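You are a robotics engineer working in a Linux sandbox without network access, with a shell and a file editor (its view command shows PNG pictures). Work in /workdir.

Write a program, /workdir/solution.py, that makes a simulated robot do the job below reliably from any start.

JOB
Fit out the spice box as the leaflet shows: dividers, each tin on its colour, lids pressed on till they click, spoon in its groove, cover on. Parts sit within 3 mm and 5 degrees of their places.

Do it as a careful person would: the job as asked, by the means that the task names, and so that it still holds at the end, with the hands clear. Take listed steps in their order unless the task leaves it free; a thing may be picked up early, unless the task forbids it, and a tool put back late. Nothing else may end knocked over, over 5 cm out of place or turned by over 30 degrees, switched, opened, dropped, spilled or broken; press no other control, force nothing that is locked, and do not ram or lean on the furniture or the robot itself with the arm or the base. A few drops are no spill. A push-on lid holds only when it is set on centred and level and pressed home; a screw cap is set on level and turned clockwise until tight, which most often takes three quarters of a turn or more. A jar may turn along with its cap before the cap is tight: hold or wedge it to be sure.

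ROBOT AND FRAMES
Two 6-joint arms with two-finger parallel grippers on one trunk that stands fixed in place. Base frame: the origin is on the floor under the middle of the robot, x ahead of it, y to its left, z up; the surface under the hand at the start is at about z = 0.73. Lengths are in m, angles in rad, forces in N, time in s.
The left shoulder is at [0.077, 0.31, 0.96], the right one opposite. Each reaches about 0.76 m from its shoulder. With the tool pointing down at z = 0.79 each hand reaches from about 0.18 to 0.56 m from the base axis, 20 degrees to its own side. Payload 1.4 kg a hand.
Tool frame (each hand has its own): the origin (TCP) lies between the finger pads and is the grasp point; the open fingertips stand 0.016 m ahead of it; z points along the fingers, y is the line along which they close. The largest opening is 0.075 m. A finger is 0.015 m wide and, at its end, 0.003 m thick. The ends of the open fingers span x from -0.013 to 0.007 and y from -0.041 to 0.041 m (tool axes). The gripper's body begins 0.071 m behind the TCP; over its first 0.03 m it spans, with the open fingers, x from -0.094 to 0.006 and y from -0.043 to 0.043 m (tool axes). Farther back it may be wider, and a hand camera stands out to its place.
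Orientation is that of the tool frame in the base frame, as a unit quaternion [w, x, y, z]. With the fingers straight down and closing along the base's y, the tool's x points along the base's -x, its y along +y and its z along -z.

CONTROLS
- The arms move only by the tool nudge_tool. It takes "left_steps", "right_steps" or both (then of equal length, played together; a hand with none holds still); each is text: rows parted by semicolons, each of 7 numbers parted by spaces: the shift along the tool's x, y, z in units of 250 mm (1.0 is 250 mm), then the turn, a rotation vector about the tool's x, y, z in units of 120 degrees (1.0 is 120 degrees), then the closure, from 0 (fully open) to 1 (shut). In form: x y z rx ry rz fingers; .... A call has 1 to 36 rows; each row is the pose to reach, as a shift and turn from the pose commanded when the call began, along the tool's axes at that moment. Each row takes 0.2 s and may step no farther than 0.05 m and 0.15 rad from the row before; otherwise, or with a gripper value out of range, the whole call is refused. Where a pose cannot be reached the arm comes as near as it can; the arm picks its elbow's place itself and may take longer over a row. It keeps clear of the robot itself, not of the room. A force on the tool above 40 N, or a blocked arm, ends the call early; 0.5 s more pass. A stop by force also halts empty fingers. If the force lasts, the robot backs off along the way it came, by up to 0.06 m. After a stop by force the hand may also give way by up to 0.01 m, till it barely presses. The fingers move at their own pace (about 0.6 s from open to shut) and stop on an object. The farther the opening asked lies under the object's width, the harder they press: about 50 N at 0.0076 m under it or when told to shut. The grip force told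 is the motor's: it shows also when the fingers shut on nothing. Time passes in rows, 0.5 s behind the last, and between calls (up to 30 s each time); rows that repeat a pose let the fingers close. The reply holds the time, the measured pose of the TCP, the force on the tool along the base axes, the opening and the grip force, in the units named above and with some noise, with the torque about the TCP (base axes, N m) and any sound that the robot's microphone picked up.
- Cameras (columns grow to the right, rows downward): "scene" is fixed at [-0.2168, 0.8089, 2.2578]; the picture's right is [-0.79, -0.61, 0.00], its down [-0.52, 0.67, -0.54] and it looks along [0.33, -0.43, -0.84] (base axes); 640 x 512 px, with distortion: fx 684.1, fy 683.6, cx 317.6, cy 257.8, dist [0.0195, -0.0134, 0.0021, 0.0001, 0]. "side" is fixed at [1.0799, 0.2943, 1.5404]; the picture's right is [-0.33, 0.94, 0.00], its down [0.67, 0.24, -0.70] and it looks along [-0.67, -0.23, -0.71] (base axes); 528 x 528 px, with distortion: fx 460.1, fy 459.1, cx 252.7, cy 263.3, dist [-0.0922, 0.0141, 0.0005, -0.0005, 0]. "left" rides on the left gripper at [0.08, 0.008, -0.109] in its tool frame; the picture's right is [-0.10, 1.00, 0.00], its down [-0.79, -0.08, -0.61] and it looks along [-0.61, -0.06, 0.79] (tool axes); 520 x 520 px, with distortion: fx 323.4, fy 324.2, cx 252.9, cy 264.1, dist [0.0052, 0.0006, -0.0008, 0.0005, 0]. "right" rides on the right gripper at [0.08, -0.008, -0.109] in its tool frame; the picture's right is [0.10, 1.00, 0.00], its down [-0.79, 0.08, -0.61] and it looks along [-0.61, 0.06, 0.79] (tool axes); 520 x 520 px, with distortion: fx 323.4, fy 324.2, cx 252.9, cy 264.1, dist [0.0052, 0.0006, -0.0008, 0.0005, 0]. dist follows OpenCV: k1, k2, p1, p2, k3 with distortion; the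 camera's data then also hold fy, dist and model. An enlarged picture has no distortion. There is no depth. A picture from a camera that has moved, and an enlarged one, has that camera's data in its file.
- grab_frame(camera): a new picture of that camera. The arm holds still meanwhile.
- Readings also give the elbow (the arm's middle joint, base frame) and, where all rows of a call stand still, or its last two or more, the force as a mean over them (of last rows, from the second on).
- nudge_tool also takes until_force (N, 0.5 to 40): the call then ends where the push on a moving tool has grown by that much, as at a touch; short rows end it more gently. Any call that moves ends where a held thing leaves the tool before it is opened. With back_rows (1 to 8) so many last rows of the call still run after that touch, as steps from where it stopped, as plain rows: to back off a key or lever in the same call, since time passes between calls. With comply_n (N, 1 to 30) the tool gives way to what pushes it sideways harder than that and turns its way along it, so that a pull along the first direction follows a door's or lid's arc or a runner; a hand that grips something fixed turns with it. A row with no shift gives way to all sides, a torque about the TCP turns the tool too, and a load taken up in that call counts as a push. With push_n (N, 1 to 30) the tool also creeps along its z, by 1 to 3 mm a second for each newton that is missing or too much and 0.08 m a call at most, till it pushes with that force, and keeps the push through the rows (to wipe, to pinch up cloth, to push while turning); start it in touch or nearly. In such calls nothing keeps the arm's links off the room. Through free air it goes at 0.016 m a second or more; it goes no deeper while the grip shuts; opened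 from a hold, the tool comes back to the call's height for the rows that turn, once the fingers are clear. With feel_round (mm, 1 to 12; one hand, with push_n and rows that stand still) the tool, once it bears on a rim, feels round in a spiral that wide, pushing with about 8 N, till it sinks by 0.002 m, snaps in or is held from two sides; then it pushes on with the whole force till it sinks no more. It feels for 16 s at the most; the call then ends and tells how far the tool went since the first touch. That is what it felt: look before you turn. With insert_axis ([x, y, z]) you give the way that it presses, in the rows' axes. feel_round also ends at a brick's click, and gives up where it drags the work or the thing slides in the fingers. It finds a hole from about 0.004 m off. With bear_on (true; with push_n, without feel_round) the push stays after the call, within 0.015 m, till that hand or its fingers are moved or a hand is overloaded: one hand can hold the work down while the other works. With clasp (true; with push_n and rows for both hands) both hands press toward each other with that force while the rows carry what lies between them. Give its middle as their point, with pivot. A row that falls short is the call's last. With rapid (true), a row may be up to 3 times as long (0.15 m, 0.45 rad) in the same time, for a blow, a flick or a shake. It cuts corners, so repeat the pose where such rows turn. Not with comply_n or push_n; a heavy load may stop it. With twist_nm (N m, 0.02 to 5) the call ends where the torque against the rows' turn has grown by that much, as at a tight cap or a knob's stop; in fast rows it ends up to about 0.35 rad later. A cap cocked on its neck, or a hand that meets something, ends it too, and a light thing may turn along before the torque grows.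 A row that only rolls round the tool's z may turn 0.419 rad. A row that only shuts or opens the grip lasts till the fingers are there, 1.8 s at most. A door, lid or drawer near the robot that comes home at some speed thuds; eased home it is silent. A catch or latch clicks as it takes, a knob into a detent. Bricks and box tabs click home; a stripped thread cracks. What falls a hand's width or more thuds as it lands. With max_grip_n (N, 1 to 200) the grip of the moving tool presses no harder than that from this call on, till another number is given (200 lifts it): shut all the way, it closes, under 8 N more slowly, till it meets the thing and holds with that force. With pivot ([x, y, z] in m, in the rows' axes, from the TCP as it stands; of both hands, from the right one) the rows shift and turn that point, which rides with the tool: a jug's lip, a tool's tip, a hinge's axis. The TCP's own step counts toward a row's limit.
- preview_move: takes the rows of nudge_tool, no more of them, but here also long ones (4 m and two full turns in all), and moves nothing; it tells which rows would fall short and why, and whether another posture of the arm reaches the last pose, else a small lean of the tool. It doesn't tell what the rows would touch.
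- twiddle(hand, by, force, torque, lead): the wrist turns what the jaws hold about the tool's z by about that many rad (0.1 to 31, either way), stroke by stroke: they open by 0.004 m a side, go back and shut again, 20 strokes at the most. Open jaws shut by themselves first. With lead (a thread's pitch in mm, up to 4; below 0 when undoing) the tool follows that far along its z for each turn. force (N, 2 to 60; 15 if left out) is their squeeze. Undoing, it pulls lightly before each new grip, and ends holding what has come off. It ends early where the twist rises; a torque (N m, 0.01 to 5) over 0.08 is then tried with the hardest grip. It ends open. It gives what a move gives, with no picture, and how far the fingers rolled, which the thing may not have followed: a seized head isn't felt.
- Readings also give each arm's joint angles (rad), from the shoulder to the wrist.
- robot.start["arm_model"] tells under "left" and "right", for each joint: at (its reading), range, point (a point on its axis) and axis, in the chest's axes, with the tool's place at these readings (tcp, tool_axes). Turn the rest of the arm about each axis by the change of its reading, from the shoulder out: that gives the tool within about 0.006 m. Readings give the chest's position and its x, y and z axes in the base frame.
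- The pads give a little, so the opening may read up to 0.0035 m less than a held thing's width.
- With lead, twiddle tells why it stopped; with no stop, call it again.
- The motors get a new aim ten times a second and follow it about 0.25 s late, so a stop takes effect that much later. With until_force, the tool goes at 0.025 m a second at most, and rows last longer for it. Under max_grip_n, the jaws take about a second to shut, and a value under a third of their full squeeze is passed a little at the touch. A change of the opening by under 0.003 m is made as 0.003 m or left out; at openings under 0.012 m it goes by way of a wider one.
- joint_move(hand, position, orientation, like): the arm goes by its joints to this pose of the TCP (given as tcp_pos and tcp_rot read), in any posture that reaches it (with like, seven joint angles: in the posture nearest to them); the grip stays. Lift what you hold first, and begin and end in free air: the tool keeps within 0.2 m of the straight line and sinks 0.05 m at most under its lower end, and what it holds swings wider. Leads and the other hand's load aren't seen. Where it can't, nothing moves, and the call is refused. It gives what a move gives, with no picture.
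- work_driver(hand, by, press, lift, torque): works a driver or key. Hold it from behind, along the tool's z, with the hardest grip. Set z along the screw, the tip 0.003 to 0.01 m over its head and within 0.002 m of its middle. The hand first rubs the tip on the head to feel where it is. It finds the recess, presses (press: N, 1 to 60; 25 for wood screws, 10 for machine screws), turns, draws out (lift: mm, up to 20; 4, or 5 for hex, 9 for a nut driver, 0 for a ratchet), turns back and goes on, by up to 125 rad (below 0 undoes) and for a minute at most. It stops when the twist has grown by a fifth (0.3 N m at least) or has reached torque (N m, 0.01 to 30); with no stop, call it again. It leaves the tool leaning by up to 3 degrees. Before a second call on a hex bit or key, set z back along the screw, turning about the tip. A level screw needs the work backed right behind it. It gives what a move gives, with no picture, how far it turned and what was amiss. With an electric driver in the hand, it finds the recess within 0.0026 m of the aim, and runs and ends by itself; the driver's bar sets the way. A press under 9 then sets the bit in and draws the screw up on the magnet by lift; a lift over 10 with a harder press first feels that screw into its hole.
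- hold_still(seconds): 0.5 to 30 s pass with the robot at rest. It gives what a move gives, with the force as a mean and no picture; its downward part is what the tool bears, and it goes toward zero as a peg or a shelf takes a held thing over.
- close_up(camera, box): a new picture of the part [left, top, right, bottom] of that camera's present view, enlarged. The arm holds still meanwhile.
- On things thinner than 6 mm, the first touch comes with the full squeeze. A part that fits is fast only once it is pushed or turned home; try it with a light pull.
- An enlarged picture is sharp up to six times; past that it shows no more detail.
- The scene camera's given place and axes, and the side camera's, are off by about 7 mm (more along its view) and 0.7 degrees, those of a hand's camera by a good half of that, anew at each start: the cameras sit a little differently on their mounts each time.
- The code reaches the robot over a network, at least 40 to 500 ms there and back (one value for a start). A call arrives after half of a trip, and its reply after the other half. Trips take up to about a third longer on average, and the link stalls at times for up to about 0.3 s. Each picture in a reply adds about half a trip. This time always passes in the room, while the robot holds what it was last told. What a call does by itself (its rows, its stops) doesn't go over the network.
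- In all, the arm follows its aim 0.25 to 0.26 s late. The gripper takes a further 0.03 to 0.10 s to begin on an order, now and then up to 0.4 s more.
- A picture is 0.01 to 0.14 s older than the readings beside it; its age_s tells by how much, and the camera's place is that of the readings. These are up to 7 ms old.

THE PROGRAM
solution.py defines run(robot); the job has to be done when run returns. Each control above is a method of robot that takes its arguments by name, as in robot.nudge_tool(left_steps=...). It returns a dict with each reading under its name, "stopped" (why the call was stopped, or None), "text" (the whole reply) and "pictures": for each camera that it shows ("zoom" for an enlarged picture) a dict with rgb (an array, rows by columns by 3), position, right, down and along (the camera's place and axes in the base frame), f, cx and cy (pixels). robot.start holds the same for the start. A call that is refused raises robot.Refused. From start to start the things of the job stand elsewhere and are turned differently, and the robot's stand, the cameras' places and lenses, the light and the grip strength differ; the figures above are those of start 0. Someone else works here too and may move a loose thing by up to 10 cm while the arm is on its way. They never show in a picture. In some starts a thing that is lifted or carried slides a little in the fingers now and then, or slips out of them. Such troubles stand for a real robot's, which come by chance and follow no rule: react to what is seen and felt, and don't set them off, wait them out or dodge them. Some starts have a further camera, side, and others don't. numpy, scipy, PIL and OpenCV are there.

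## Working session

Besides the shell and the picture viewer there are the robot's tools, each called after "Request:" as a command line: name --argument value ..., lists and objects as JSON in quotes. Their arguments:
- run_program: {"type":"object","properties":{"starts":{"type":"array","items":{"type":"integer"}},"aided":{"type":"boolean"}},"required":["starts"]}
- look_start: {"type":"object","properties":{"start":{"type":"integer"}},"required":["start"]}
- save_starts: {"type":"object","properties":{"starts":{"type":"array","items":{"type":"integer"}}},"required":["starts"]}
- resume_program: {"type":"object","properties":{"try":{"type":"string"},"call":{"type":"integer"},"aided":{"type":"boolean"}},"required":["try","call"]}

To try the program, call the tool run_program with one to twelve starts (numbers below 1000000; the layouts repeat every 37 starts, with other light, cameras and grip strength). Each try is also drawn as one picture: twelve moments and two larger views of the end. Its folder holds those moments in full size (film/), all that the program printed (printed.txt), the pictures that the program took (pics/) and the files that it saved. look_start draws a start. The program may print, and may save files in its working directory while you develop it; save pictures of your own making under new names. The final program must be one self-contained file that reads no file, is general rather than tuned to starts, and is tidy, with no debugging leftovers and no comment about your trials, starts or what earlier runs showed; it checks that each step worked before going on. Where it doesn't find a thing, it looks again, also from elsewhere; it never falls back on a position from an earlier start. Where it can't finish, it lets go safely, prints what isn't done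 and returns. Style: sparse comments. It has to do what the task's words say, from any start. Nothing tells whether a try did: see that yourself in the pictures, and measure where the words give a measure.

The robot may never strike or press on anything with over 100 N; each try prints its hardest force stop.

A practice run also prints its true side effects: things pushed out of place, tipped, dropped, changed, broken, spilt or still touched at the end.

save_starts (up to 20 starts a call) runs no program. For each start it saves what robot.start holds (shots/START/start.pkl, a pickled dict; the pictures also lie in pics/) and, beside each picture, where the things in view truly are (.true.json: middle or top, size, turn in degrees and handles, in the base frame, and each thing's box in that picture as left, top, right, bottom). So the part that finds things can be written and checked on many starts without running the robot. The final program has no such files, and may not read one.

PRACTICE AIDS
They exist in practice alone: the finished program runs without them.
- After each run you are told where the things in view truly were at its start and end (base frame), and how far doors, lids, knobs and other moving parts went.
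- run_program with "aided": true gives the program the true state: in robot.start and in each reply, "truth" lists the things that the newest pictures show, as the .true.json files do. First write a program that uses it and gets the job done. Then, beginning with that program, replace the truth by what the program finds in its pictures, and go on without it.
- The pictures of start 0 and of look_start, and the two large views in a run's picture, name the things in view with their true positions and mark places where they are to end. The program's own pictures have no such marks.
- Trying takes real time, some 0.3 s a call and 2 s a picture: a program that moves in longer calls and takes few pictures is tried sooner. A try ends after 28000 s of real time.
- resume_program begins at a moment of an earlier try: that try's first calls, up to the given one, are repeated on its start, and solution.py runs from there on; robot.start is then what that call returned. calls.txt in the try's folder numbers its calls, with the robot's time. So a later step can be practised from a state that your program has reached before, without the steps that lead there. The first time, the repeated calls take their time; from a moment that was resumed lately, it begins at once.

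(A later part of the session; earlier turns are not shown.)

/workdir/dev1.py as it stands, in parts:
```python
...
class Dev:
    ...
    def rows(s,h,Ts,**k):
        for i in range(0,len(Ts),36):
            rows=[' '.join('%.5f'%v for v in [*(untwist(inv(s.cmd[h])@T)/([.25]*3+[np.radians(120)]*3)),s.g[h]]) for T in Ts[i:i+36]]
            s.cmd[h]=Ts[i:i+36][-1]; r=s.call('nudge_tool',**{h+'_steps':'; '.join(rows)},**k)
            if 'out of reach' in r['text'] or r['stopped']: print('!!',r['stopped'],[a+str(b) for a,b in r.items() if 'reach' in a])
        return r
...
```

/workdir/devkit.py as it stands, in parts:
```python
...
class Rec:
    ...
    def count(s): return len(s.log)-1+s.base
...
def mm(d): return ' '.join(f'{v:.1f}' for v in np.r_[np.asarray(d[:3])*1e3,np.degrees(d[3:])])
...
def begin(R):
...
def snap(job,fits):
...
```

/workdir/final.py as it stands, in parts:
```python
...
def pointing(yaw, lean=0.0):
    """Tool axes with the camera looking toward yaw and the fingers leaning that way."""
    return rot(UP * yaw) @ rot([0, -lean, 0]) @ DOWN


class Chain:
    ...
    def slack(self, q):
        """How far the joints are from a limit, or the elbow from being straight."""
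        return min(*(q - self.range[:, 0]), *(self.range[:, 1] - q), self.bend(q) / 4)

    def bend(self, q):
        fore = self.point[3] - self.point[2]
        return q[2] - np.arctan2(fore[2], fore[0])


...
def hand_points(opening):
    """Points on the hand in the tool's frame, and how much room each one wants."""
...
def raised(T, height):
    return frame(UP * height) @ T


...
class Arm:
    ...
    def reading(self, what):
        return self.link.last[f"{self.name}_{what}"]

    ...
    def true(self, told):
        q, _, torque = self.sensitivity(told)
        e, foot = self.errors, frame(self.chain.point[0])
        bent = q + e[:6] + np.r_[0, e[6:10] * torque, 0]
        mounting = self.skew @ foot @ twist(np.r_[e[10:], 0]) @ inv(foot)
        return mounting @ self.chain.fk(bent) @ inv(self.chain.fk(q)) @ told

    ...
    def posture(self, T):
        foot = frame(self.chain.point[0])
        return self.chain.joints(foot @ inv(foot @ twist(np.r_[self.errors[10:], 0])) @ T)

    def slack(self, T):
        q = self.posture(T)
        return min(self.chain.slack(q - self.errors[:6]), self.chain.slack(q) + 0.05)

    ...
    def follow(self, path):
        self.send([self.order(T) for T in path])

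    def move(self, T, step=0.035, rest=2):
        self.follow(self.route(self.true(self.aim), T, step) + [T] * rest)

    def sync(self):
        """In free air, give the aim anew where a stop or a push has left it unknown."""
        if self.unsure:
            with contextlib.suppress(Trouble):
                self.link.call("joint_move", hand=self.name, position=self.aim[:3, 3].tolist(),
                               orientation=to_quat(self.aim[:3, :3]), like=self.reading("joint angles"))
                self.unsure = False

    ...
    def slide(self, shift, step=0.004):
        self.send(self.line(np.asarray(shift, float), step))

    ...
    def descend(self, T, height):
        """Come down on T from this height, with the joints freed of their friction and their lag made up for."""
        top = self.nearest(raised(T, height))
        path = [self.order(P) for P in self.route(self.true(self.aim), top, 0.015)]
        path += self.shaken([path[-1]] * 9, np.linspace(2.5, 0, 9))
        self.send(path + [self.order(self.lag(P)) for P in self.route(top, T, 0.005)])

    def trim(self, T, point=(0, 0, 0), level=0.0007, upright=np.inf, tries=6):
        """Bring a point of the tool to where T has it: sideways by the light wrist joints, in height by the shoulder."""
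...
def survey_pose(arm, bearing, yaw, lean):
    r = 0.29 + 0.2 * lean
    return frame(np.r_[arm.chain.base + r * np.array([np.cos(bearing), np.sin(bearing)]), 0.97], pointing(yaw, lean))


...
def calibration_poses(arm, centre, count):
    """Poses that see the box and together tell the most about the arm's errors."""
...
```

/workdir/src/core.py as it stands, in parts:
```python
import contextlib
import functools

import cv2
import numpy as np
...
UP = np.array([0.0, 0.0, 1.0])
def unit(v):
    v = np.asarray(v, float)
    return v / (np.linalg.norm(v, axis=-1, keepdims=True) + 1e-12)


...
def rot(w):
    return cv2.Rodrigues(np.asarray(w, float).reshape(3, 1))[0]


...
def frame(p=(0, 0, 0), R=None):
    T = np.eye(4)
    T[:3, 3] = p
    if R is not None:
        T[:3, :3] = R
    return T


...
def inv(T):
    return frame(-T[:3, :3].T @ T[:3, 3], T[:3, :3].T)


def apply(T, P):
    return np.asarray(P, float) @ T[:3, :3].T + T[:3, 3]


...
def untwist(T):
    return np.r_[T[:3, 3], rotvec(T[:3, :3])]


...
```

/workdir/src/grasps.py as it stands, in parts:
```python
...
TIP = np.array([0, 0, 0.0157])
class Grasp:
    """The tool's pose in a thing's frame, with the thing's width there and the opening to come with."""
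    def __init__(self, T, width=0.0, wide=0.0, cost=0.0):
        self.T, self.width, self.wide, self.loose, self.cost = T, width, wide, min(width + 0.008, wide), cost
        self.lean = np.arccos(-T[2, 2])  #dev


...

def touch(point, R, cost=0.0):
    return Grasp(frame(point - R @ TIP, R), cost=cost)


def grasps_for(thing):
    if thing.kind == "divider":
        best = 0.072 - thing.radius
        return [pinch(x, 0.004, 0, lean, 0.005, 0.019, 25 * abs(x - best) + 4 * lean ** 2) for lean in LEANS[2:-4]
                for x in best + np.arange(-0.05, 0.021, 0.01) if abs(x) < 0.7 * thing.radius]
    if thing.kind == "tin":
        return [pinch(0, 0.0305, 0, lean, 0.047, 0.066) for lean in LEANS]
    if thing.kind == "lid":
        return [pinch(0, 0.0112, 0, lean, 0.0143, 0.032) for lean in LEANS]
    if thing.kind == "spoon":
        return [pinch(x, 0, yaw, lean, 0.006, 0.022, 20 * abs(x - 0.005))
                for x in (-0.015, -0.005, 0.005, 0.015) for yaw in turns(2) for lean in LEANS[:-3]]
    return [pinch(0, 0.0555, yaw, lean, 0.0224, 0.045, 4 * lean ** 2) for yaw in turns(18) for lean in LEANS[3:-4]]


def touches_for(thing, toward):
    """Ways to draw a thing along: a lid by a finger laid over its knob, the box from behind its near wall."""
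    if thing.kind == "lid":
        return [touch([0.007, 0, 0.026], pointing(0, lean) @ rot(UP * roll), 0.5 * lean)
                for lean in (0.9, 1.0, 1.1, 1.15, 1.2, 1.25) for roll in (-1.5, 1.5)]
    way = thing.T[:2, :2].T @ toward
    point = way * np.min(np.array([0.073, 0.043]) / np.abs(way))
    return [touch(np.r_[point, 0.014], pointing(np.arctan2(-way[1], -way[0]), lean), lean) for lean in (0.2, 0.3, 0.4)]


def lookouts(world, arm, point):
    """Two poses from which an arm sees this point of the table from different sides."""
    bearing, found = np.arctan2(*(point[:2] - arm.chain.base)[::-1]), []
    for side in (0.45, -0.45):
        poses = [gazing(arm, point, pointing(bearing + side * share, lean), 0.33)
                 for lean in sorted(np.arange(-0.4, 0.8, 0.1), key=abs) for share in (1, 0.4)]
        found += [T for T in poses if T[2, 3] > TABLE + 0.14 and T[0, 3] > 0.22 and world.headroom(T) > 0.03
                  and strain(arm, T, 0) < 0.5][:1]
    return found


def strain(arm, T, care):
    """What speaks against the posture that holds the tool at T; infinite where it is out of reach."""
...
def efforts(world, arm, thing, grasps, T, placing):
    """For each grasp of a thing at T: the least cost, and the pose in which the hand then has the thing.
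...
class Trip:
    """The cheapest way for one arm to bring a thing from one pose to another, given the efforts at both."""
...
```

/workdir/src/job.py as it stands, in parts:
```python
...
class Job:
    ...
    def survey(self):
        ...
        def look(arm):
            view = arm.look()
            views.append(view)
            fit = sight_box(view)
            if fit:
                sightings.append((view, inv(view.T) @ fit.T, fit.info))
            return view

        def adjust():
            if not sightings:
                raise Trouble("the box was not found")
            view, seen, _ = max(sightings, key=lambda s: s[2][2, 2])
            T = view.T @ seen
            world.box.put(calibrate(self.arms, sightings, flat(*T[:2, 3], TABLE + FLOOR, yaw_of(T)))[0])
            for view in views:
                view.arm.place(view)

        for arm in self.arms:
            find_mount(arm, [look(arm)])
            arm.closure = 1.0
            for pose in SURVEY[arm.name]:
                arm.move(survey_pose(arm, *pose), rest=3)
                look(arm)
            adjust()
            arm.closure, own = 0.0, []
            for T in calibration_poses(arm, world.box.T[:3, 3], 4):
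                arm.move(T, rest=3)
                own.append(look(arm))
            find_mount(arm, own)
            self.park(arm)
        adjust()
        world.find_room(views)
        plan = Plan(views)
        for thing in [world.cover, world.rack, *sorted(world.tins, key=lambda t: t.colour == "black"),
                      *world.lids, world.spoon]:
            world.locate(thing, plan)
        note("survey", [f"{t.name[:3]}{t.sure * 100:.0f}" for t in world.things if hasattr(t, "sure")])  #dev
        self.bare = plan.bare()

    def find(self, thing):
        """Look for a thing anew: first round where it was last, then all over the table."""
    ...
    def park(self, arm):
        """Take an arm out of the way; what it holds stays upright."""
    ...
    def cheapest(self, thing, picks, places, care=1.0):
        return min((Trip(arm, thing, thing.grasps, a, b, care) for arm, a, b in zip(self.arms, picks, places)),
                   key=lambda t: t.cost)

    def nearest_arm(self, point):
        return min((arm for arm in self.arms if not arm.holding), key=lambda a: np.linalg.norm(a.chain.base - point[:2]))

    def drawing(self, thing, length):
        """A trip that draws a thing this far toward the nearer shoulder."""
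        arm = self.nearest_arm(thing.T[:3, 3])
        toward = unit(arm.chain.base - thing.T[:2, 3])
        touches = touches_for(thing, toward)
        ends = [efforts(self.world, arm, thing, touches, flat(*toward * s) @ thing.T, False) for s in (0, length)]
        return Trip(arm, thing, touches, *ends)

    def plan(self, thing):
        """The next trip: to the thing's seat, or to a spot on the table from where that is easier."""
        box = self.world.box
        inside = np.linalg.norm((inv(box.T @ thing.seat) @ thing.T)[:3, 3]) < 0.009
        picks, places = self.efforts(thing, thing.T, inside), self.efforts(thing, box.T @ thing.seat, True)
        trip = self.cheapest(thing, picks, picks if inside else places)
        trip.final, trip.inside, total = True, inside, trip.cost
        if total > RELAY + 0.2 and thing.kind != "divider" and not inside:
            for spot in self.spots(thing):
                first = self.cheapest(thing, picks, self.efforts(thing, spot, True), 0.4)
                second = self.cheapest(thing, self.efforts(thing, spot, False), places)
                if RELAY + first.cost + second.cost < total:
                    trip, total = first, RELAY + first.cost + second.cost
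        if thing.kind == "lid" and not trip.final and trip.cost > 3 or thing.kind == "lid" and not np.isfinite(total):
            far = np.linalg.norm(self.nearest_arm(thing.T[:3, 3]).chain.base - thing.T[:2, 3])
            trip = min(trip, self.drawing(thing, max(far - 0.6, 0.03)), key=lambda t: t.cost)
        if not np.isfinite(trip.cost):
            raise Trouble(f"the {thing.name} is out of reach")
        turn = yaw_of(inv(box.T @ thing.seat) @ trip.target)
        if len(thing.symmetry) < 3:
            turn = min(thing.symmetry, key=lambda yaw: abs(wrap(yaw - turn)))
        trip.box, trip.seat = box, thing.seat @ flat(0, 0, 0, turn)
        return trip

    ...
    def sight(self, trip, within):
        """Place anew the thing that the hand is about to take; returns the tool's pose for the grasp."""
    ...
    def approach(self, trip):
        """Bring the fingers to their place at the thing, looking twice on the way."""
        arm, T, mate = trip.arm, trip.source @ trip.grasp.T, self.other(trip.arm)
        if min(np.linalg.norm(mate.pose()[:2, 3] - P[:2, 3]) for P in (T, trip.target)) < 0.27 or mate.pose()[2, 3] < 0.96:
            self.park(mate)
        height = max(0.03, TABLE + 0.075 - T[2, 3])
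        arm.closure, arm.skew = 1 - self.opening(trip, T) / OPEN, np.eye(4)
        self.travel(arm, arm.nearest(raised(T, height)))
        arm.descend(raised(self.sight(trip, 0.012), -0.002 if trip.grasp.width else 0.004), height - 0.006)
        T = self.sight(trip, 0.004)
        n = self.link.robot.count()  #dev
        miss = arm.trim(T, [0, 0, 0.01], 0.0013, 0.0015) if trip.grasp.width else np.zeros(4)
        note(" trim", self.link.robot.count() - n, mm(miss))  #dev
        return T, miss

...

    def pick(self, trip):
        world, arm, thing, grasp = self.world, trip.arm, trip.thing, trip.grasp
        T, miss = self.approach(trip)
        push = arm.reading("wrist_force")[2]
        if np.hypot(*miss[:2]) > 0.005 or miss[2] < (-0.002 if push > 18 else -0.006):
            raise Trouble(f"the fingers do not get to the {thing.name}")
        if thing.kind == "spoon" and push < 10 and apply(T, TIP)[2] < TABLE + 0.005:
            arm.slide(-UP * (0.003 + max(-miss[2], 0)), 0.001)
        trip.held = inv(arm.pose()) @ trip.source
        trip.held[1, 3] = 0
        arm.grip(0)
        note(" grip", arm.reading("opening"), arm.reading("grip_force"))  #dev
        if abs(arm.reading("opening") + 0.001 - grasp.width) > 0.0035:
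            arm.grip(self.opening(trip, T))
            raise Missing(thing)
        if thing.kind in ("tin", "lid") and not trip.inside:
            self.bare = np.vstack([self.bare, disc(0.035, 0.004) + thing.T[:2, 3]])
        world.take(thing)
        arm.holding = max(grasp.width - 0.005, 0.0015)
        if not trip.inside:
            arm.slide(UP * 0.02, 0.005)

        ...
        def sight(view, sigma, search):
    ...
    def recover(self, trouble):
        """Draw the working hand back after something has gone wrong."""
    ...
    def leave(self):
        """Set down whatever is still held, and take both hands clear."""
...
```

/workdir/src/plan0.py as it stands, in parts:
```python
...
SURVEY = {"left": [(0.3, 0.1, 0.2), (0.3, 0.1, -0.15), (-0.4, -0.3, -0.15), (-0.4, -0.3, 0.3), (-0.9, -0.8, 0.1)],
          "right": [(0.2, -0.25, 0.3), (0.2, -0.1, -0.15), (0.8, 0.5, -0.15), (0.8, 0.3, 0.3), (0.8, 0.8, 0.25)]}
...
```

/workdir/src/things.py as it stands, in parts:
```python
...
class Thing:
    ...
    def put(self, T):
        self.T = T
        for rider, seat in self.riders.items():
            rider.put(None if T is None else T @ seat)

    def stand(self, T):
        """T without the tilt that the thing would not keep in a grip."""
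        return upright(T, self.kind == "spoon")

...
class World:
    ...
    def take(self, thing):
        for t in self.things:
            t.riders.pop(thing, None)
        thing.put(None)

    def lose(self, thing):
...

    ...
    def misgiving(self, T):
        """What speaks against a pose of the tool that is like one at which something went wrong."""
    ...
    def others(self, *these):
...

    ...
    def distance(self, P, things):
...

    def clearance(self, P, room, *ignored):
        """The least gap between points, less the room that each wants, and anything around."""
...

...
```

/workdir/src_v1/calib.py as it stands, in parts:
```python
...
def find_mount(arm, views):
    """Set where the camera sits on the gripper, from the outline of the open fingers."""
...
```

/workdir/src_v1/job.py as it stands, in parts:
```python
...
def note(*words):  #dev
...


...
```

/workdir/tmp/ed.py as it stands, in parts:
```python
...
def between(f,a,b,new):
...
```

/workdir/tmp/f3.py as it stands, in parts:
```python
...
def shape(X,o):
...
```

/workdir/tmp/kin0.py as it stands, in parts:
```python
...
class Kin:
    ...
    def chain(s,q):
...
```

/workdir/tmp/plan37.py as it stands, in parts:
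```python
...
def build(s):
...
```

```bash
cd /workdir && cat > tmp/e1.py <<'EOF'
from tmp.ed import *
between('grasps.py','def touch(point','def grasps_for','')
between('grasps.py','def touches_for','def lookouts','''def strokes(arm, thing):
    """Ways to draw a thing nearer with the shut fingers: the fingertips' place, the tool's axes, the shift, the cost.

    The box is drawn from behind its near wall; a lid is swept along by its knob, sideways and inward.
    """
    out = np.r_[unit(thing.T[:2, 3] - arm.chain.base), 0]
    bearing = np.arctan2(out[1], out[0])
    if thing.kind == "box":
        inner = -thing.T[:2, :2].T @ out[:2]
        point = apply(thing.T, np.r_[inner * np.min([0.073, 0.043] / np.abs(inner)), 0.014])
        return [(point, pointing(bearing, lean), -length * out, lean - 40 * length)
                for lean in (0.2, 0.3, 0.4) for length in (0.045, 0.035)]
    found = []
    for side, lean, skew in itertools.product((1, -1), (0.8, 0.9, 1.0, 1.1, 1.2), np.arange(0, 1.25, 0.1)):
        yaw = bearing + side * skew
        point = thing.T[:3, 3] + rot(UP * yaw) @ [0.006, -side * 0.019, 0.017]
        R = pointing(yaw, lean) @ rot(UP * side * np.pi / 2)
        for length, slant in itertools.product((0.03, 0.045, 0.06), (0, 0.25)):
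            way = rot(UP * (yaw + side * slant)) @ [0, side * length, 0]
            gain = np.linalg.norm(thing.T[:2, 3] - arm.chain.base) - np.linalg.norm((thing.T[:3, 3] + way)[:2] - arm.chain.base)
            if gain > 0.004:
                found.append((point, R, way, lean + 20 * length - 100 * gain))
    return found


def stroke_effort(world, arm, thing, T, way):
    """What speaks against a stroke of the hand from T, and against the thing's way before it."""
    (P, room), others = hand_points(0.0), world.others(thing)
    outline = apply(thing.T, thing.shape.rows[::3, 0]) * [1, 1, 0] + UP * (TABLE + 0.002)
    cost = strain(arm, T, 0.02) + strain(arm, frame(way) @ T, 0.02) + world.misgiving(T)
    for share in (1, 0, 0.5) if np.isfinite(cost) else ():
        gap = world.clearance(apply(frame(way * share) @ T, P), room, thing)
        free = min(world.distance(outline + way * share, others).min(), (outline + way)[:, 1].min() - world.wall - 0.01)
        if gap < 0.002 or share and free < 0.002:
            return np.inf
        cost += 50 * (max(0.008 - gap, 0) + max(0.008 - free, 0))
    return cost


''')
sub('core.py','import functools\n','import functools\nimport itertools\n')
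between('job.py','    def drawing(self','    def plan(self','''    def drawing(self, thing):
        """The best trip that draws a thing toward the nearer shoulder."""
        arm, best = self.nearest_arm(thing.T[:3, 3]), None
        for point, R, way, cost in sorted(strokes(arm, thing), key=lambda stroke: stroke[3]):
            if best and cost >= best.cost:
                break
            T = frame(point - R @ TIP, R)
            trip = Trip(arm, thing, [Grasp(inv(thing.T) @ T)], [(cost, thing.T)],
                        [(stroke_effort(self.world, arm, thing, T, way), frame(way) @ thing.T)])
            best = trip if not best or trip.cost < best.cost else best
        return best

''')
between('job.py','        if thing.kind == "lid" and not trip.final and trip.cost > 3','        if not np.isfinite(trip.cost):','''        if thing.kind == "lid" and not inside and (not np.isfinite(total) or trip.grasp.lean > 0.8):
            trip = min(trip, self.drawing(thing), key=lambda t: t.cost)
''')
sub('grasps.py','np.arccos(-T[2, 2])  #dev','np.arccos(-T[2, 2])')
between('job.py','        arm.descend(raised(self.sight(trip, 0.012)','    def pick(self','''        arm.descend(raised(self.sight(trip, 0.012), -0.002), height - 0.006)
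        T = self.sight(trip, 0.004)
        n = self.link.robot.count()  #dev
        miss = arm.trim(T, [0, 0, 0.01], 0.0013 if trip.grasp.width else 0.002, 0.0015)
        note(" trim", self.link.robot.count() - n, mm(miss))  #dev
        return T, miss

    def draw(self, trip):
        """Draw a thing over the table with the shut fingertips."""
        arm, thing, way = trip.arm, trip.thing, trip.target[:3, 3] - trip.source[:3, 3]
        self.approach(trip)
        def peek(tag):  #dev
            if thing.kind != "lid": return  #dev
            fit = self.world.fit(thing, thing.T, arm.look(), 0.025); snap(self, [fit]); thing.put(thing.stand(fit.T))  #dev
            d = fit.T[:3, 3] - apply(arm.pose(), TIP); R = arm.pose()[:3, :3]  #dev
            note("  peek", tag, "%.2f" % fit.support, "tip beyond %.1f side %.1f z %.1f" % (-d @ unit(R[:, 2] * [1, 1, 0]) * 1e3, d @ R[:, 0] * 1e3, -d[2] * 1e3), "moved", mm(untwist(inv(T0) @ fit.T)), "c", self.link.robot.count())  #dev
        T0 = thing.T; peek("down")  #dev
        start = arm.true(arm.aim)
        arm.follow([frame(way * share) @ start for share in np.linspace(0, 1, 21)[1:]])
        thing.put(frame(way * .85) @ thing.T); peek("end"); thing.put(T0)  #dev
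        note(" drawn", mm(untwist(inv(frame(way) @ start) @ arm.pose())), arm.reading("wrist_force"))  #dev
        arm.move(frame(-0.004 * unit(way)) @ arm.pose(), rest=1)
        arm.move(raised(arm.pose(), 0.05), 0.008)
        thing.put(frame(way - 0.006 * unit(way)) @ thing.T)
        self.world.lose(thing)

    def draw_box(self):
        """Draw the box a little nearer if it stands at the end of the arms' reach."""
        world, box = self.world, self.world.box
        places = [self.efforts(d, box.T @ d.seat, True) for d in world.dividers]
        if max(self.cheapest(d, p, p).cost for d, p in zip(world.dividers, places)) > 4:
            self.trip = self.drawing(box)
            note("box", self.trip.arm.name, "draw cost %.2f" % self.trip.cost, mm(untwist(self.trip.target @ inv(self.trip.source))))  #dev
            if np.isfinite(self.trip.cost):
                self.draw(self.trip)

''')
sub('job.py','''        for arm in self.arms:
            find_mount(arm, [look(arm)])
            arm.closure = 1.0
            for pose in SURVEY[arm.name]:
                arm.move(survey_pose(arm, *pose), rest=3)
                look(arm)
            adjust()
            arm.closure, own = 0.0, []
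            for T in calibration_poses(arm, world.box.T[:3, 3], 4):
                arm.move(T, rest=3)
                own.append(look(arm))
            find_mount(arm, own)
            self.park(arm)
''','''        def tour(arm, poses):
            seen = []
            for T in poses:
                try:
                    arm.move(T, rest=3)
                    seen.append(look(arm))
                except Trouble:
                    arm.slide(UP * 0.02)
                    arm.sync()
            return seen

        for arm in self.arms:
            find_mount(arm, [look(arm)])
        self.park(self.arms[1])
        for arm in self.arms:
            arm.closure = 1.0
            tour(arm, [survey_pose(arm, *pose) for pose in SURVEY[arm.name]])
            adjust()
            arm.closure = 0.0
            find_mount(arm, tour(arm, calibration_poses(arm, world.box.T[:3, 3], 4)))
            self.park(arm)
''')
EOF
./py tmp/e1.py && cat src/calib.py && cat > tmp/t1.py <<'EOF'
from tmp.plan37 import *
import time
for s in (11,13,23,4,17,20):
    J=build(s); W=J.world
    for t in W.dividers+W.tins: W.take(t)
    r=lambda t:min(np.linalg.norm(t.T[:2,3]-a.chain.base) for a in J.arms)
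    lids=sorted([l for l in W.lids if l.T is not None],key=r)
    print(s,[(np.round(l.T[:2,3]*1e3),round(r(l),3)) for l in lids])
    for l in lids:
        while r(l)>.65:
            t0=time.time(); tr=J.drawing(l)
            if not np.isfinite(tr.cost): print('  none'); break
            T=tr.source@tr.grasp.T; a=tr.arm; r0=r(l); way=(tr.target-tr.source)[:3,3]; l.put(frame(way-.006*unit(way))@l.T)
            print('  %s %.3f->%.3f cost %.2f lean %.0f len %.0f bend %.2f'%(a.name,r0,r(l),tr.cost,np.degrees(tr.grasp.lean),np.linalg.norm(way)*1e3,a.chain.bend(a.posture(T))),'x.way %.2f'%(T[:3,0]@unit(way)),np.round(a.posture(T),2)*100,'%.1fs'%(time.time()-t0))
        W.take(l)
EOF
./py tmp/t1.py
```

```text
from arm import *  #dev
from find import *  #dev

BOX = box_shape()
LEVEL = [0, 1, 5]


def find_mount(arm, views):
    """Set where the camera sits on the gripper, from the outline of the open fingers."""
    for view in views:
        view.T, view.blocked[:] = MOUNT[arm.name], 0
        view.blocked[355:] = 1
    fit = Fit(views, finger_shape(views[0].opening), np.eye(4), [0.004] * 3 + [0.004] * 3,
              search=[0.013, 0.009, 0.013, 0, 0, 0])
    if fit.support > 0.5:
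        arm.mount = inv(fit.T) @ MOUNT[arm.name]
    for view in views:
        arm.place(view)
    return fit.support


def sight_box(view, area=AREA):
    """The empty box in one view of an arm whose errors may still be unknown."""
    score, x, y, yaw = Plan([view], area, 0.006).seek(BOX_PATTERN, np.arange(60) * np.pi / 30)[0]
    if score < 0.4:
        return None
    fit = Fit([view], BOX, flat(x, y, TABLE + FLOOR, yaw), [0.02] * 3 + [0.05] * 3,
              reach=(0.012, 0.008, 0.005, 0.003, 0.002, 0.0015))
    return fit if fit.support > 0.6 and fit.count > 120 else None


def calibrate(arms, sightings, box):
    """Fit the arms' errors and the box's place so that all sightings agree; returns the box and their misses."""
    n = len(ERROR_SPREAD)
    prior = np.r_[np.tile(ERROR_SPREAD, len(arms)) ** -2, 0, 0, 0]
    noise = np.diag(np.repeat([0.0008, 0.0021], 3) ** 2)
    for _ in range(4):
        H = np.diag(prior)
        pull = -prior * np.concatenate([arm.errors - ERROR_MEAN for arm in arms] + [np.zeros(3)])
        misses = []
        for view, seen, info in sightings:
            arm, told = view.arm, view.told @ inv(MOUNT[view.arm.name])
            tool = arm.true(told)
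            miss = untwist(inv(box) @ tool @ arm.mount @ seen)
            S = arm.sensitivity(told)[1]
            S[:3] += np.cross(S[3:].T, box[:3, 3] - tool[:3, 3]).T
            J = np.hstack([np.kron(np.eye(2), box[:3, :3].T) @ S * (a is arm) for a in arms] + [-np.eye(6)[:, LEVEL]])
            W = np.linalg.inv(np.linalg.inv(info) + noise)
            W /= max(1, miss @ W @ miss / 25) ** 0.5
            H += J.T @ W @ J
            pull -= J.T @ W @ miss
            misses.append(miss)
        step = np.linalg.solve(H, pull)
        for i, arm in enumerate(arms):
            arm.errors += step[i * n:(i + 1) * n]
        box = box @ flat(step[-3], step[-2], 0, step[-1])
    return box, np.array(misses)
11 [(array([ 528., -362.]), np.float64(0.472)), (array([545., -80.]), np.float64(0.533)), (array([ 775., -274.]), np.float64(0.715)), (array([ 785., -177.]), np.float64(0.735))]
  right 0.715->0.694 cost 0.49 lean 63 len 60 bend 0.43 x.way 0.97 [-12. 156.  67. -14. 125. 140.] 0.4s
  right 0.694->0.667 cost -0.33 lean 63 len 60 bend 0.56 x.way 0.97 [ -8. 150.  80. -19. 114. 133.] 0.3s
  right 0.667->0.631 cost -1.28 lean 63 len 60 bend 0.50 x.way 0.97 [ -5. 151.  74.  -7.  94. 119.] 0.2s
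  right 0.735->0.727 cost 1.67 lean 63 len 45 bend 0.43 x.way 0.97 [  6. 156.  67. -18. 148. 152.] 0.4s
  right 0.727->0.710 cost 1.08 lean 63 len 60 bend 0.42 x.way 0.97 [  9. 157.  66. -16. 136. 146.] 0.4s
  right 0.710->0.683 cost 0.59 lean 69 len 60 bend 0.38 x.way 0.97 [ 11. 163.  62. -25. 112. 138.] 0.5s
  right 0.683->0.669 cost 0.31 lean 63 len 30 bend 0.50 x.way 0.97 [ 15. 152.  74. -12. 104. 127.] 0.5s
  none
13 [(array([ 479., -203.]), np.float64(0.43)), (array([512., -36.]), np.float64(0.523)), (array([ 661., -288.]), np.float64(0.601)), (array([761., -68.]), np.float64(0.738))]
  right 0.738->0.727 cost 1.96 lean 63 len 60 bend 0.37 x.way 0.97 [ 21. 159.  61. -15. 148. 153.] 0.4s
  right 0.727->0.721 cost 1.41 lean 63 len 30 bend 0.56 x.way 0.97 [ 28. 150.  80. -25. 147. 153.] 0.4s
  right 0.721->0.703 cost 1.40 lean 57 len 30 bend 0.51 x.way 0.97 [ 32. 148.  75.  -7. 148. 152.] 0.5s
  left 0.703->0.686 cost 0.74 lean 52 len 60 bend 0.48 x.way 0.97 [  55.  145.   72.   10.  175. -142.] 0.6s
  left 0.686->0.664 cost 0.31 lean 52 len 60 bend 0.56 x.way 0.97 [  50.  141.   80.    8.  184. -134.] 0.4s
  left 0.664->0.652 cost 0.34 lean 46 len 30 bend 0.48 x.way 0.97 [  44.  141.   72.   29.  190. -123.] 0.5s
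  left 0.652->0.621 cost -0.73 lean 46 len 60 bend 0.45 x.way 0.97 [  5. 142.  69.  34. 116. 114.] 0.2s
23 [(array([571., -71.]), np.float64(0.56)), (array([658.,  43.]), np.float64(0.651)), (array([669., -27.]), np.float64(0.667)), (array([ 791., -277.]), np.float64(0.731))]
  left 0.651->0.642 cost 0.99 lean 46 len 30 bend 0.48 x.way 1.00 [ 22. 141.  72.  32. 116. 114.] 0.8s
  right 0.667->0.632 cost -1.19 lean 63 len 60 bend 0.49 x.way 0.97 [ 20. 152.  73.  -7.  94. 119.] 0.2s
  right 0.731->0.723 cost 1.49 lean 63 len 45 bend 0.50 x.way 0.97 [ -8. 153.  74. -21. 148. 152.] 0.3s
  right 0.723->0.706 cost 0.92 lean 63 len 60 bend 0.49 x.way 0.97 [ -5. 153.  73. -20. 136. 146.] 0.3s
  right 0.706->0.684 cost 0.22 lean 63 len 60 bend 0.57 x.way 0.97 [ -1. 149.  81. -22. 125. 140.] 0.2s
  right 0.684->0.653 cost -0.76 lean 63 len 60 bend 0.49 x.way 0.97 [  2. 153.  73. -11. 104. 127.] 0.2s
  right 0.653->0.613 cost -1.63 lean 63 len 60 bend 0.44 x.way 0.97 [  5. 154.  68.   2.  84. 110.] 0.1s
4 [(array([ 480., -219.]), np.float64(0.428)), (array([ 491., -132.]), np.float64(0.463)), (array([504., -15.]), np.float64(0.528)), (array([620., -56.]), np.float64(0.611))]
17 [(array([459., -14.]), np.float64(0.491)), (array([581., -33.]), np.float64(0.585)), (array([ 670., -247.]), np.float64(0.612)), (array([ 703., -128.]), np.float64(0.666))]
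  right 0.666->0.630 cost -1.32 lean 63 len 60 bend 0.52 x.way 0.97 [  3. 150.  76.  -8.  94. 119.] 0.1s
20 [(array([ 462., -217.]), np.float64(0.41)), (array([437., -84.]), np.float64(0.434)), (array([532., -22.]), np.float64(0.548)), (array([ 712., -168.]), np.float64(0.665))]
  right 0.665->0.630 cost -1.32 lean 63 len 60 bend 0.53 x.way 0.97 [ -3. 150.  77.  -9.  94. 119.] 0.1s
```

```bash
cd /workdir && cat > tmp/t2.py <<'EOF'
from tmp.plan37 import *
J=build(23); W=J.world
for t in W.dividers+W.tins: W.take(t)
r=lambda t:min(np.linalg.norm(t.T[:2,3]-a.chain.base) for a in J.arms)
lids=sorted([l for l in W.lids if l.T is not None],key=r)
for l in lids[:-1]: W.take(l)
l=lids[-1]; a=J.arms[1]
for lean in (1.0,1.1,1.2,1.3):
  for skew in (0,.1,.2,.3,.4):
    out=unit(l.T[:2,3]-a.chain.base); yaw=np.arctan2(out[1],out[0])+skew
    p=l.T[:3,3]+rot(UP*yaw)@[.006,-.019,.017]; R=pointing(yaw,lean)@rot(UP*np.pi/2); T=frame(p-R@TIP,R)
    P,room=hand_points(0.)
    print(lean,skew,'bend %.2f slack %.3f strain %.2f gap %.1f'%(a.chain.bend(a.posture(T)),a.slack(T),strain(a,T,.02),1e3*W.clearance(apply(T,P),room,l)), 'low %.1f'%((apply(T,P)[:,2].min()-TABLE)*1e3), np.degrees(a.posture(T)))
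print(np.degrees(a.chain.range))
EOF
./py tmp/t2.py
```

```text
1.0 0 bend 0.33 slack 0.087 strain 1.10 gap 20.6 low 14.6 [-4.3 89.7 32.8  1.2 84.9 86.7]
1.0 0.1 bend 0.00 slack 0.003 strain inf gap 20.6 low 14.6 [-5.6 98.8 13.8 11.7 79.  82.8]
1.0 0.2 bend 0.00 slack 0.003 strain inf gap 7.2 low 14.6 [-6.8 98.5 13.8 12.9 73.3 78.8]
1.0 0.3 bend 0.00 slack 0.003 strain inf gap -8.9 low 14.6 [-7.8 98.2 13.8 14.7 67.8 74.6]
1.0 0.4 bend 0.00 slack 0.003 strain inf gap -23.2 low 14.6 [-8.7 97.8 13.8 16.9 62.5 70.3]
1.1 0 bend 0.50 slack 0.128 strain 0.32 gap 15.1 low 14.4 [ -4.4  87.7  42.4 -12.1  84.5  87.1]
1.1 0.1 bend 0.33 slack 0.086 strain 1.09 gap 15.1 low 14.4 [-5.8 92.2 32.8 -6.5 78.2 83.8]
1.1 0.2 bend 0.00 slack 0.003 strain inf gap 5.6 low 14.4 [ -7.1 101.1  13.8   4.5  72.   80.4]
1.1 0.3 bend 0.00 slack 0.003 strain inf gap -11.1 low 14.4 [ -8.2 100.7  13.8   6.2  66.   76.8]
1.1 0.4 bend 0.00 slack 0.003 strain inf gap -26.1 low 14.4 [ -9.2 100.2  13.8   8.4  60.3  72.9]
1.2 0 bend 0.58 slack 0.147 strain 0.23 gap 5.4 low 6.5 [ -4.5  88.5  46.7 -23.   84.2  87.7]
1.2 0.1 bend 0.44 slack 0.113 strain 0.44 gap 5.4 low 6.5 [ -6.   92.   38.9 -18.3  77.5  84.9]
1.2 0.2 bend 0.16 slack 0.043 strain inf gap 4.5 low 6.5 [-7.3 99.4 23.  -8.9 70.9 82.1]
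1.2 0.3 bend 0.00 slack 0.003 strain inf gap -12.6 low 6.5 [ -8.5 103.4  13.8  -2.6  64.5  79.2]
1.2 0.4 bend 0.00 slack 0.003 strain inf gap -28.0 low 6.5 [ -9.5 102.9  13.8  -0.6  58.4  76. ]
1.3 0 bend 0.59 slack 0.152 strain 0.21 gap -4.3 low -3.2 [ -4.5  90.9  47.8 -32.3  83.9  88.2]
1.3 0.1 bend 0.46 slack 0.119 strain 0.39 gap -4.3 low -3.2 [ -6.1  94.2  40.3 -27.8  76.9  86.2]
1.3 0.2 bend 0.22 slack 0.059 strain 1.30 gap -4.3 low -3.2 [ -7.5 100.5  26.6 -19.7  70.   84.1]
1.3 0.3 bend 0.00 slack 0.003 strain inf gap -13.4 low -3.2 [ -8.8 106.3  13.8 -11.7  63.4  81.8]
1.3 0.4 bend 0.00 slack 0.003 strain inf gap -29.1 low -3.2 [ -9.9 105.7  13.8  -9.9  56.9  79.4]
[[-148.  173.]
 [ -88.  118.]
 [   2.  175.]
 [ -88.   88.]
 [   2.  178.]
 [-118.  118.]]
```

```bash
cd /workdir && sed -i 's/(0.03, 0.045, 0.06), (0, 0.25))/(0.03, 0.045, 0.06), (0.15, 0.45))/' src/grasps.py && ./py tmp/t1.py | cut -c1-75 && cat > solution.py <<'EOF'
import sys; sys.path.insert(0,'/workdir')
from devkit import *
from job import *
@harness
def run(R):
    J=begin(R); W=J.world
    r=lambda t:min(np.linalg.norm(t.T[:2,3]-a.chain.base) for a in J.arms)
    lids=sorted([l for l in W.lids if l.T is not None],key=r)[::-1]; print([round(float(r(l)),3) for l in lids])
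    for lid in lids[:2][::-1]:
      for k in range(4):
        r0=r(lid)
        if r0<.66: break
        J.trip=trip=J.drawing(lid)
        note('lid draw',r0,trip.cost,np.degrees(trip.grasp.lean),mm(untwist(inv(trip.source)@trip.target)),np.isfinite(trip.cost) and trip.arm.chain.bend(trip.arm.posture(trip.source@trip.grasp.T)))
        if not np.isfinite(trip.cost): break
        try: J.draw(trip); J.find(lid); print('%.3f -> %.3f'%(r0,r(lid)))
        except Trouble as t: print(t); J.recover(t); break
    J.leave()
EOF
./py dry.py 0 2>&1 | tail -5
```

```text
11 [(array([ 528., -362.]), np.float64(0.472)), (array([545., -80.]), np.fl
  right 0.715->0.684 cost -0.58 lean 63 len 60 bend 0.43 x.way 0.90 [-12. 1
  right 0.684->0.645 cost -1.69 lean 63 len 60 bend 0.49 x.way 0.90 [-11. 1
  right 0.735->0.714 cost 0.50 lean 63 len 60 bend 0.43 x.way 0.90 [  6. 15
  right 0.714->0.682 cost -0.67 lean 63 len 60 bend 0.46 x.way 0.90 [  8. 1
  right 0.682->0.643 cost -1.74 lean 63 len 60 bend 0.52 x.way 0.90 [  9. 1
13 [(array([ 479., -203.]), np.float64(0.43)), (array([512., -36.]), np.flo
  right 0.738->0.717 cost 0.76 lean 63 len 60 bend 0.37 x.way 0.90 [ 21. 15
  right 0.717->0.685 cost -0.52 lean 63 len 60 bend 0.40 x.way 0.90 [ 23. 1
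  right 0.685->0.634 cost -1.66 lean 63 len 60 bend 0.47 x.way 0.90 [ 25. 1
23 [(array([571., -71.]), np.float64(0.56)), (array([658.,  43.]), np.float
  none
  right 0.667->0.624 cost -1.88 lean 63 len 60 bend 0.49 x.way 0.90 [ 20. 1
  right 0.731->0.710 cost 0.35 lean 63 len 60 bend 0.50 x.way 0.90 [ -8. 15
  right 0.710->0.678 cost -0.79 lean 63 len 60 bend 0.52 x.way 0.90 [ -6. 1
  right 0.678->0.639 cost -1.81 lean 63 len 60 bend 0.57 x.way 0.90 [ -4. 1
4 [(array([ 480., -219.]), np.float64(0.428)), (array([ 491., -132.]), np.f
17 [(array([459., -14.]), np.float64(0.491)), (array([581., -33.]), np.floa
  right 0.666->0.622 cost -2.16 lean 63 len 60 bend 0.52 x.way 0.90 [  3. 1
20 [(array([ 462., -217.]), np.float64(0.41)), (array([437., -84.]), np.flo
  right 0.665->0.622 cost -2.17 lean 63 len 60 bend 0.53 x.way 0.90 [ -3. 1
0 [0.623, 0.558, 0.556, 0.465, 0.372, 0.269]
 0s
```

Request:
run_program --starts '[11,13,23,17]'

```text
start 11: the program ran to its end; ended at 243 s after 101 calls; force stops 0; side effects: none; picture: runs/040_start11/film.png
truly, at the start (base frame, m): spice box middle [0.548, 0.066, 0.749], turned -88.0 degrees; long divider middle [0.426, 0.273, 0.749], turned -100.0 degrees; short divider middle [0.393, 0.279, 0.749], turned -100.0 degrees; short divider middle [0.359, 0.284, 0.749], turned -100.0 degrees; cardamom tin middle [0.379, -0.163, 0.751], turned -88.0 degrees; ginger tin middle [0.464, -0.117, 0.751], turned 121.0 degrees; cinnamon tin middle [0.452, -0.208, 0.751], turned 39.0 degrees; cloves tin middle [0.445, -0.368, 0.751], turned -91.0 degrees; pepper tin middle [0.366, -0.066, 0.751], turned 1.0 degrees; fennel tin middle [0.54, -0.263, 0.751], turned -162.0 degrees; steel spice spoon middle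 [0.406, 0.073, 0.744], turned -76.0 degrees; spice box cover middle [0.573, 0.328, 0.768], turned -82.0 degrees; tin lid middle [0.545, -0.08, 0.742], turned -85.0 degrees; tin lid middle [0.785, -0.177, 0.742], turned -77.0 degrees; tin lid middle [0.528, -0.362, 0.742], turned -124.0 degrees; tin lid middle [0.775, -0.274, 0.742], turned 114.0 degrees
truly, at the end (base frame, m): spice box middle [0.548, 0.066, 0.749], turned -88.0 degrees; long divider middle [0.426, 0.273, 0.749], turned -100.0 degrees; short divider middle [0.393, 0.279, 0.749], turned -100.0 degrees; short divider middle [0.359, 0.284, 0.749], turned -100.0 degrees; cardamom tin middle [0.379, -0.163, 0.751], turned -88.0 degrees; ginger tin middle [0.464, -0.117, 0.751], turned 121.0 degrees; cinnamon tin middle [0.452, -0.208, 0.751], turned 39.0 degrees; cloves tin middle [0.445, -0.368, 0.751], turned -91.0 degrees; pepper tin middle [0.366, -0.066, 0.751], turned 1.0 degrees; fennel tin middle [0.54, -0.263, 0.751], turned -162.0 degrees; steel spice spoon middle [0.406, 0.073, 0.744], turned -76.0 degrees; spice box cover middle [0.573, 0.328, 0.768], turned -82.0 degrees; tin lid middle [0.545, -0.08, 0.742], turned -85.0 degrees; tin lid middle [0.785, -0.177, 0.742], turned -77.0 degrees; tin lid middle [0.528, -0.362, 0.742], turned -124.0 degrees; tin lid middle [0.76, -0.255, 0.742], turned 104.0 degrees
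S@41 [0.736, 0.719, 0.636, 0.534, 0.517, 0.473]
0.719 -> 0.713
0.713 -> 0.709
0.709 -> 0.706
0.706 -> 0.702

start 13: the program ran to its end; ended at 74 s after 41 calls; force stops 0; side effects: none; picture: runs/040_start13/film.png
truly, at the start (base frame, m): spice box middle [0.491, 0.13, 0.749], turned 160.0 degrees; long divider middle [0.373, 0.416, 0.749], turned -79.0 degrees; short divider middle [0.34, 0.409, 0.749], turned -79.0 degrees; short divider middle [0.307, 0.402, 0.749], turned -79.0 degrees; cardamom tin middle [0.626, -0.052, 0.751], turned 149.0 degrees; ginger tin middle [0.322, 0.032, 0.751], turned -10.0 degrees; cinnamon tin middle [0.42, -0.123, 0.751], turned 116.0 degrees; cloves tin middle [0.466, -0.28, 0.751], turned 3.0 degrees; pepper tin middle [0.329, -0.061, 0.751], turned -143.0 degrees; fennel tin middle [0.421, -0.036, 0.751], turned -45.0 degrees; steel spice spoon middle [0.322, 0.247, 0.739], turned 110.0 degrees; spice box cover middle [0.527, 0.379, 0.768], turned 0.0 degrees; tin lid middle [0.512, -0.036, 0.742], turned 2.0 degrees; tin lid middle [0.661, -0.288, 0.742], turned -150.0 degrees; tin lid middle [0.479, -0.203, 0.742], turned -96.0 degrees; tin lid middle [0.761, -0.068, 0.742], turned 150.0 degrees
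truly, at the end (base frame, m): spice box middle [0.491, 0.13, 0.749], turned 160.0 degrees; long divider middle [0.373, 0.416, 0.749], turned -79.0 degrees; short divider middle [0.34, 0.409, 0.749], turned -79.0 degrees; short divider middle [0.307, 0.402, 0.749], turned -79.0 degrees; cardamom tin middle [0.626, -0.052, 0.751], turned 149.0 degrees; ginger tin middle [0.322, 0.032, 0.751], turned -10.0 degrees; cinnamon tin middle [0.42, -0.123, 0.751], turned 116.0 degrees; cloves tin middle [0.466, -0.28, 0.751], turned 3.0 degrees; pepper tin middle [0.329, -0.061, 0.751], turned -143.0 degrees; fennel tin middle [0.421, -0.036, 0.751], turned -45.0 degrees; steel spice spoon middle [0.322, 0.247, 0.739], turned 110.0 degrees; spice box cover middle [0.527, 0.379, 0.768], turned 0.0 degrees; tin lid middle [0.512, -0.036, 0.742], turned 2.0 degrees; tin lid middle [0.661, -0.288, 0.742], turned -150.0 degrees; tin lid middle [0.479, -0.203, 0.742], turned -96.0 degrees; tin lid middle [0.761, -0.068, 0.742], turned 150.0 degrees
S@41 [0.741, 0.607, 0.557, 0.529, 0.435, 0.339]

start 23: the program ran to its end; ended at 1 s after 2 calls; force stops 0; side effects: none; picture: runs/040_start23/film.png
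truly, at the start (base frame, m): spice box middle [0.498, 0.08, 0.749], turned 88.0 degrees; long divider middle [0.434, 0.36, 0.749], turned -88.0 degrees; short divider middle [0.4, 0.359, 0.749], turned -88.0 degrees; short divider middle [0.366, 0.357, 0.749], turned -88.0 degrees; cardamom tin middle [0.351, -0.349, 0.751], turned -56.0 degrees; ginger tin middle [0.439, -0.205, 0.751], turned -7.0 degrees; cinnamon tin middle [0.368, -0.236, 0.751], turned 7.0 degrees; cloves tin middle [0.524, -0.265, 0.751], turned 50.0 degrees; pepper tin middle [0.493, -0.341, 0.751], turned 10.0 degrees; fennel tin middle [0.438, -0.083, 0.751], turned -87.0 degrees; steel spice spoon middle [0.362, -0.061, 0.733], turned -84.0 degrees; spice box cover middle [0.565, 0.368, 0.768], turned 89.0 degrees; tin lid middle [0.571, -0.071, 0.742], turned 18.0 degrees; tin lid middle [0.658, 0.043, 0.742], turned 86.0 degrees; tin lid middle [0.791, -0.277, 0.742], turned 33.0 degrees; tin lid middle [0.669, -0.027, 0.742], turned 91.0 degrees
truly, at the end (base frame, m): spice box middle [0.498, 0.08, 0.749], turned 88.0 degrees; long divider middle [0.434, 0.36, 0.749], turned -88.0 degrees; short divider middle [0.4, 0.359, 0.749], turned -88.0 degrees; short divider middle [0.366, 0.357, 0.749], turned -88.0 degrees; cardamom tin middle [0.351, -0.349, 0.751], turned -56.0 degrees; ginger tin middle [0.439, -0.205, 0.751], turned -7.0 degrees; cinnamon tin middle [0.368, -0.236, 0.751], turned 7.0 degrees; cloves tin middle [0.524, -0.265, 0.751], turned 50.0 degrees; pepper tin middle [0.493, -0.341, 0.751], turned 10.0 degrees; fennel tin middle [0.438, -0.083, 0.751], turned -87.0 degrees; steel spice spoon middle [0.362, -0.061, 0.733], turned -84.0 degrees; spice box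 cover middle [0.565, 0.368, 0.768], turned 89.0 degrees; tin lid middle [0.571, -0.071, 0.742], turned 18.0 degrees; tin lid middle [0.658, 0.043, 0.742], turned 86.0 degrees; tin lid middle [0.791, -0.277, 0.742], turned 33.0 degrees; tin lid middle [0.669, -0.027, 0.742], turned 91.0 degrees
    ^^^^
  File "/workdir/src/job.py", line 131, in <genexpr>
    A, B = (arm.nearest(aloft(P)) for P in (start, T))
            ~~~~~~~~~~~^^^^^^^^^^
  File "/workdir/src/arm.py", line 125, in nearest
    raise Trouble(f"a pose is out of the {self.name} arm's reach")
arm.Trouble: a pose is out of the right arm's reach

start 17: the program ran to its end; ended at 113 s after 55 calls; force stops 0; side effects: none; picture: runs/040_start17/film.png
truly, at the start (base frame, m): spice box middle [0.523, 0.133, 0.749], turned 174.0 degrees; long divider middle [0.402, 0.412, 0.749], turned -77.0 degrees; short divider middle [0.369, 0.404, 0.749], turned -77.0 degrees; short divider middle [0.336, 0.397, 0.749], turned -77.0 degrees; cardamom tin middle [0.444, -0.283, 0.751], turned 58.0 degrees; ginger tin middle [0.372, 0.0, 0.751], turned -82.0 degrees; cinnamon tin middle [0.542, -0.343, 0.751], turned -34.0 degrees; cloves tin middle [0.338, -0.312, 0.751], turned -158.0 degrees; pepper tin middle [0.322, -0.112, 0.751], turned -141.0 degrees; fennel tin middle [0.347, -0.191, 0.751], turned 69.0 degrees; steel spice spoon middle [0.359, 0.209, 0.739], turned 53.0 degrees; spice box cover middle [0.536, 0.421, 0.768], turned -91.0 degrees; tin lid middle [0.581, -0.033, 0.742], turned 45.0 degrees; tin lid middle [0.459, -0.014, 0.742], turned 75.0 degrees; tin lid middle [0.67, -0.247, 0.742], turned 56.0 degrees; tin lid middle [0.703, -0.128, 0.742], turned 76.0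 degrees
truly, at the end (base frame, m): spice box middle [0.523, 0.133, 0.749], turned 174.0 degrees; long divider middle [0.402, 0.412, 0.749], turned -77.0 degrees; short divider middle [0.369, 0.404, 0.749], turned -77.0 degrees; short divider middle [0.336, 0.397, 0.749], turned -77.0 degrees; cardamom tin middle [0.444, -0.283, 0.751], turned 58.0 degrees; ginger tin middle [0.372, 0.0, 0.751], turned -82.0 degrees; cinnamon tin middle [0.542, -0.343, 0.751], turned -34.0 degrees; cloves tin middle [0.338, -0.312, 0.751], turned -158.0 degrees; pepper tin middle [0.322, -0.112, 0.751], turned -141.0 degrees; fennel tin middle [0.347, -0.191, 0.751], turned 69.0 degrees; steel spice spoon middle [0.359, 0.209, 0.739], turned 53.0 degrees; spice box cover middle [0.536, 0.421, 0.768], turned -91.0 degrees; tin lid middle [0.581, -0.033, 0.742], turned 45.0 degrees; tin lid middle [0.459, -0.014, 0.742], turned 75.0 degrees; tin lid middle [0.67, -0.247, 0.742], turned 56.0 degrees; tin lid middle [0.696, -0.15, 0.742], turned 81.0 degrees
S@41 [0.661, 0.611, 0.581, 0.532, 0.487, 0.433]
0.661 -> 0.647
```

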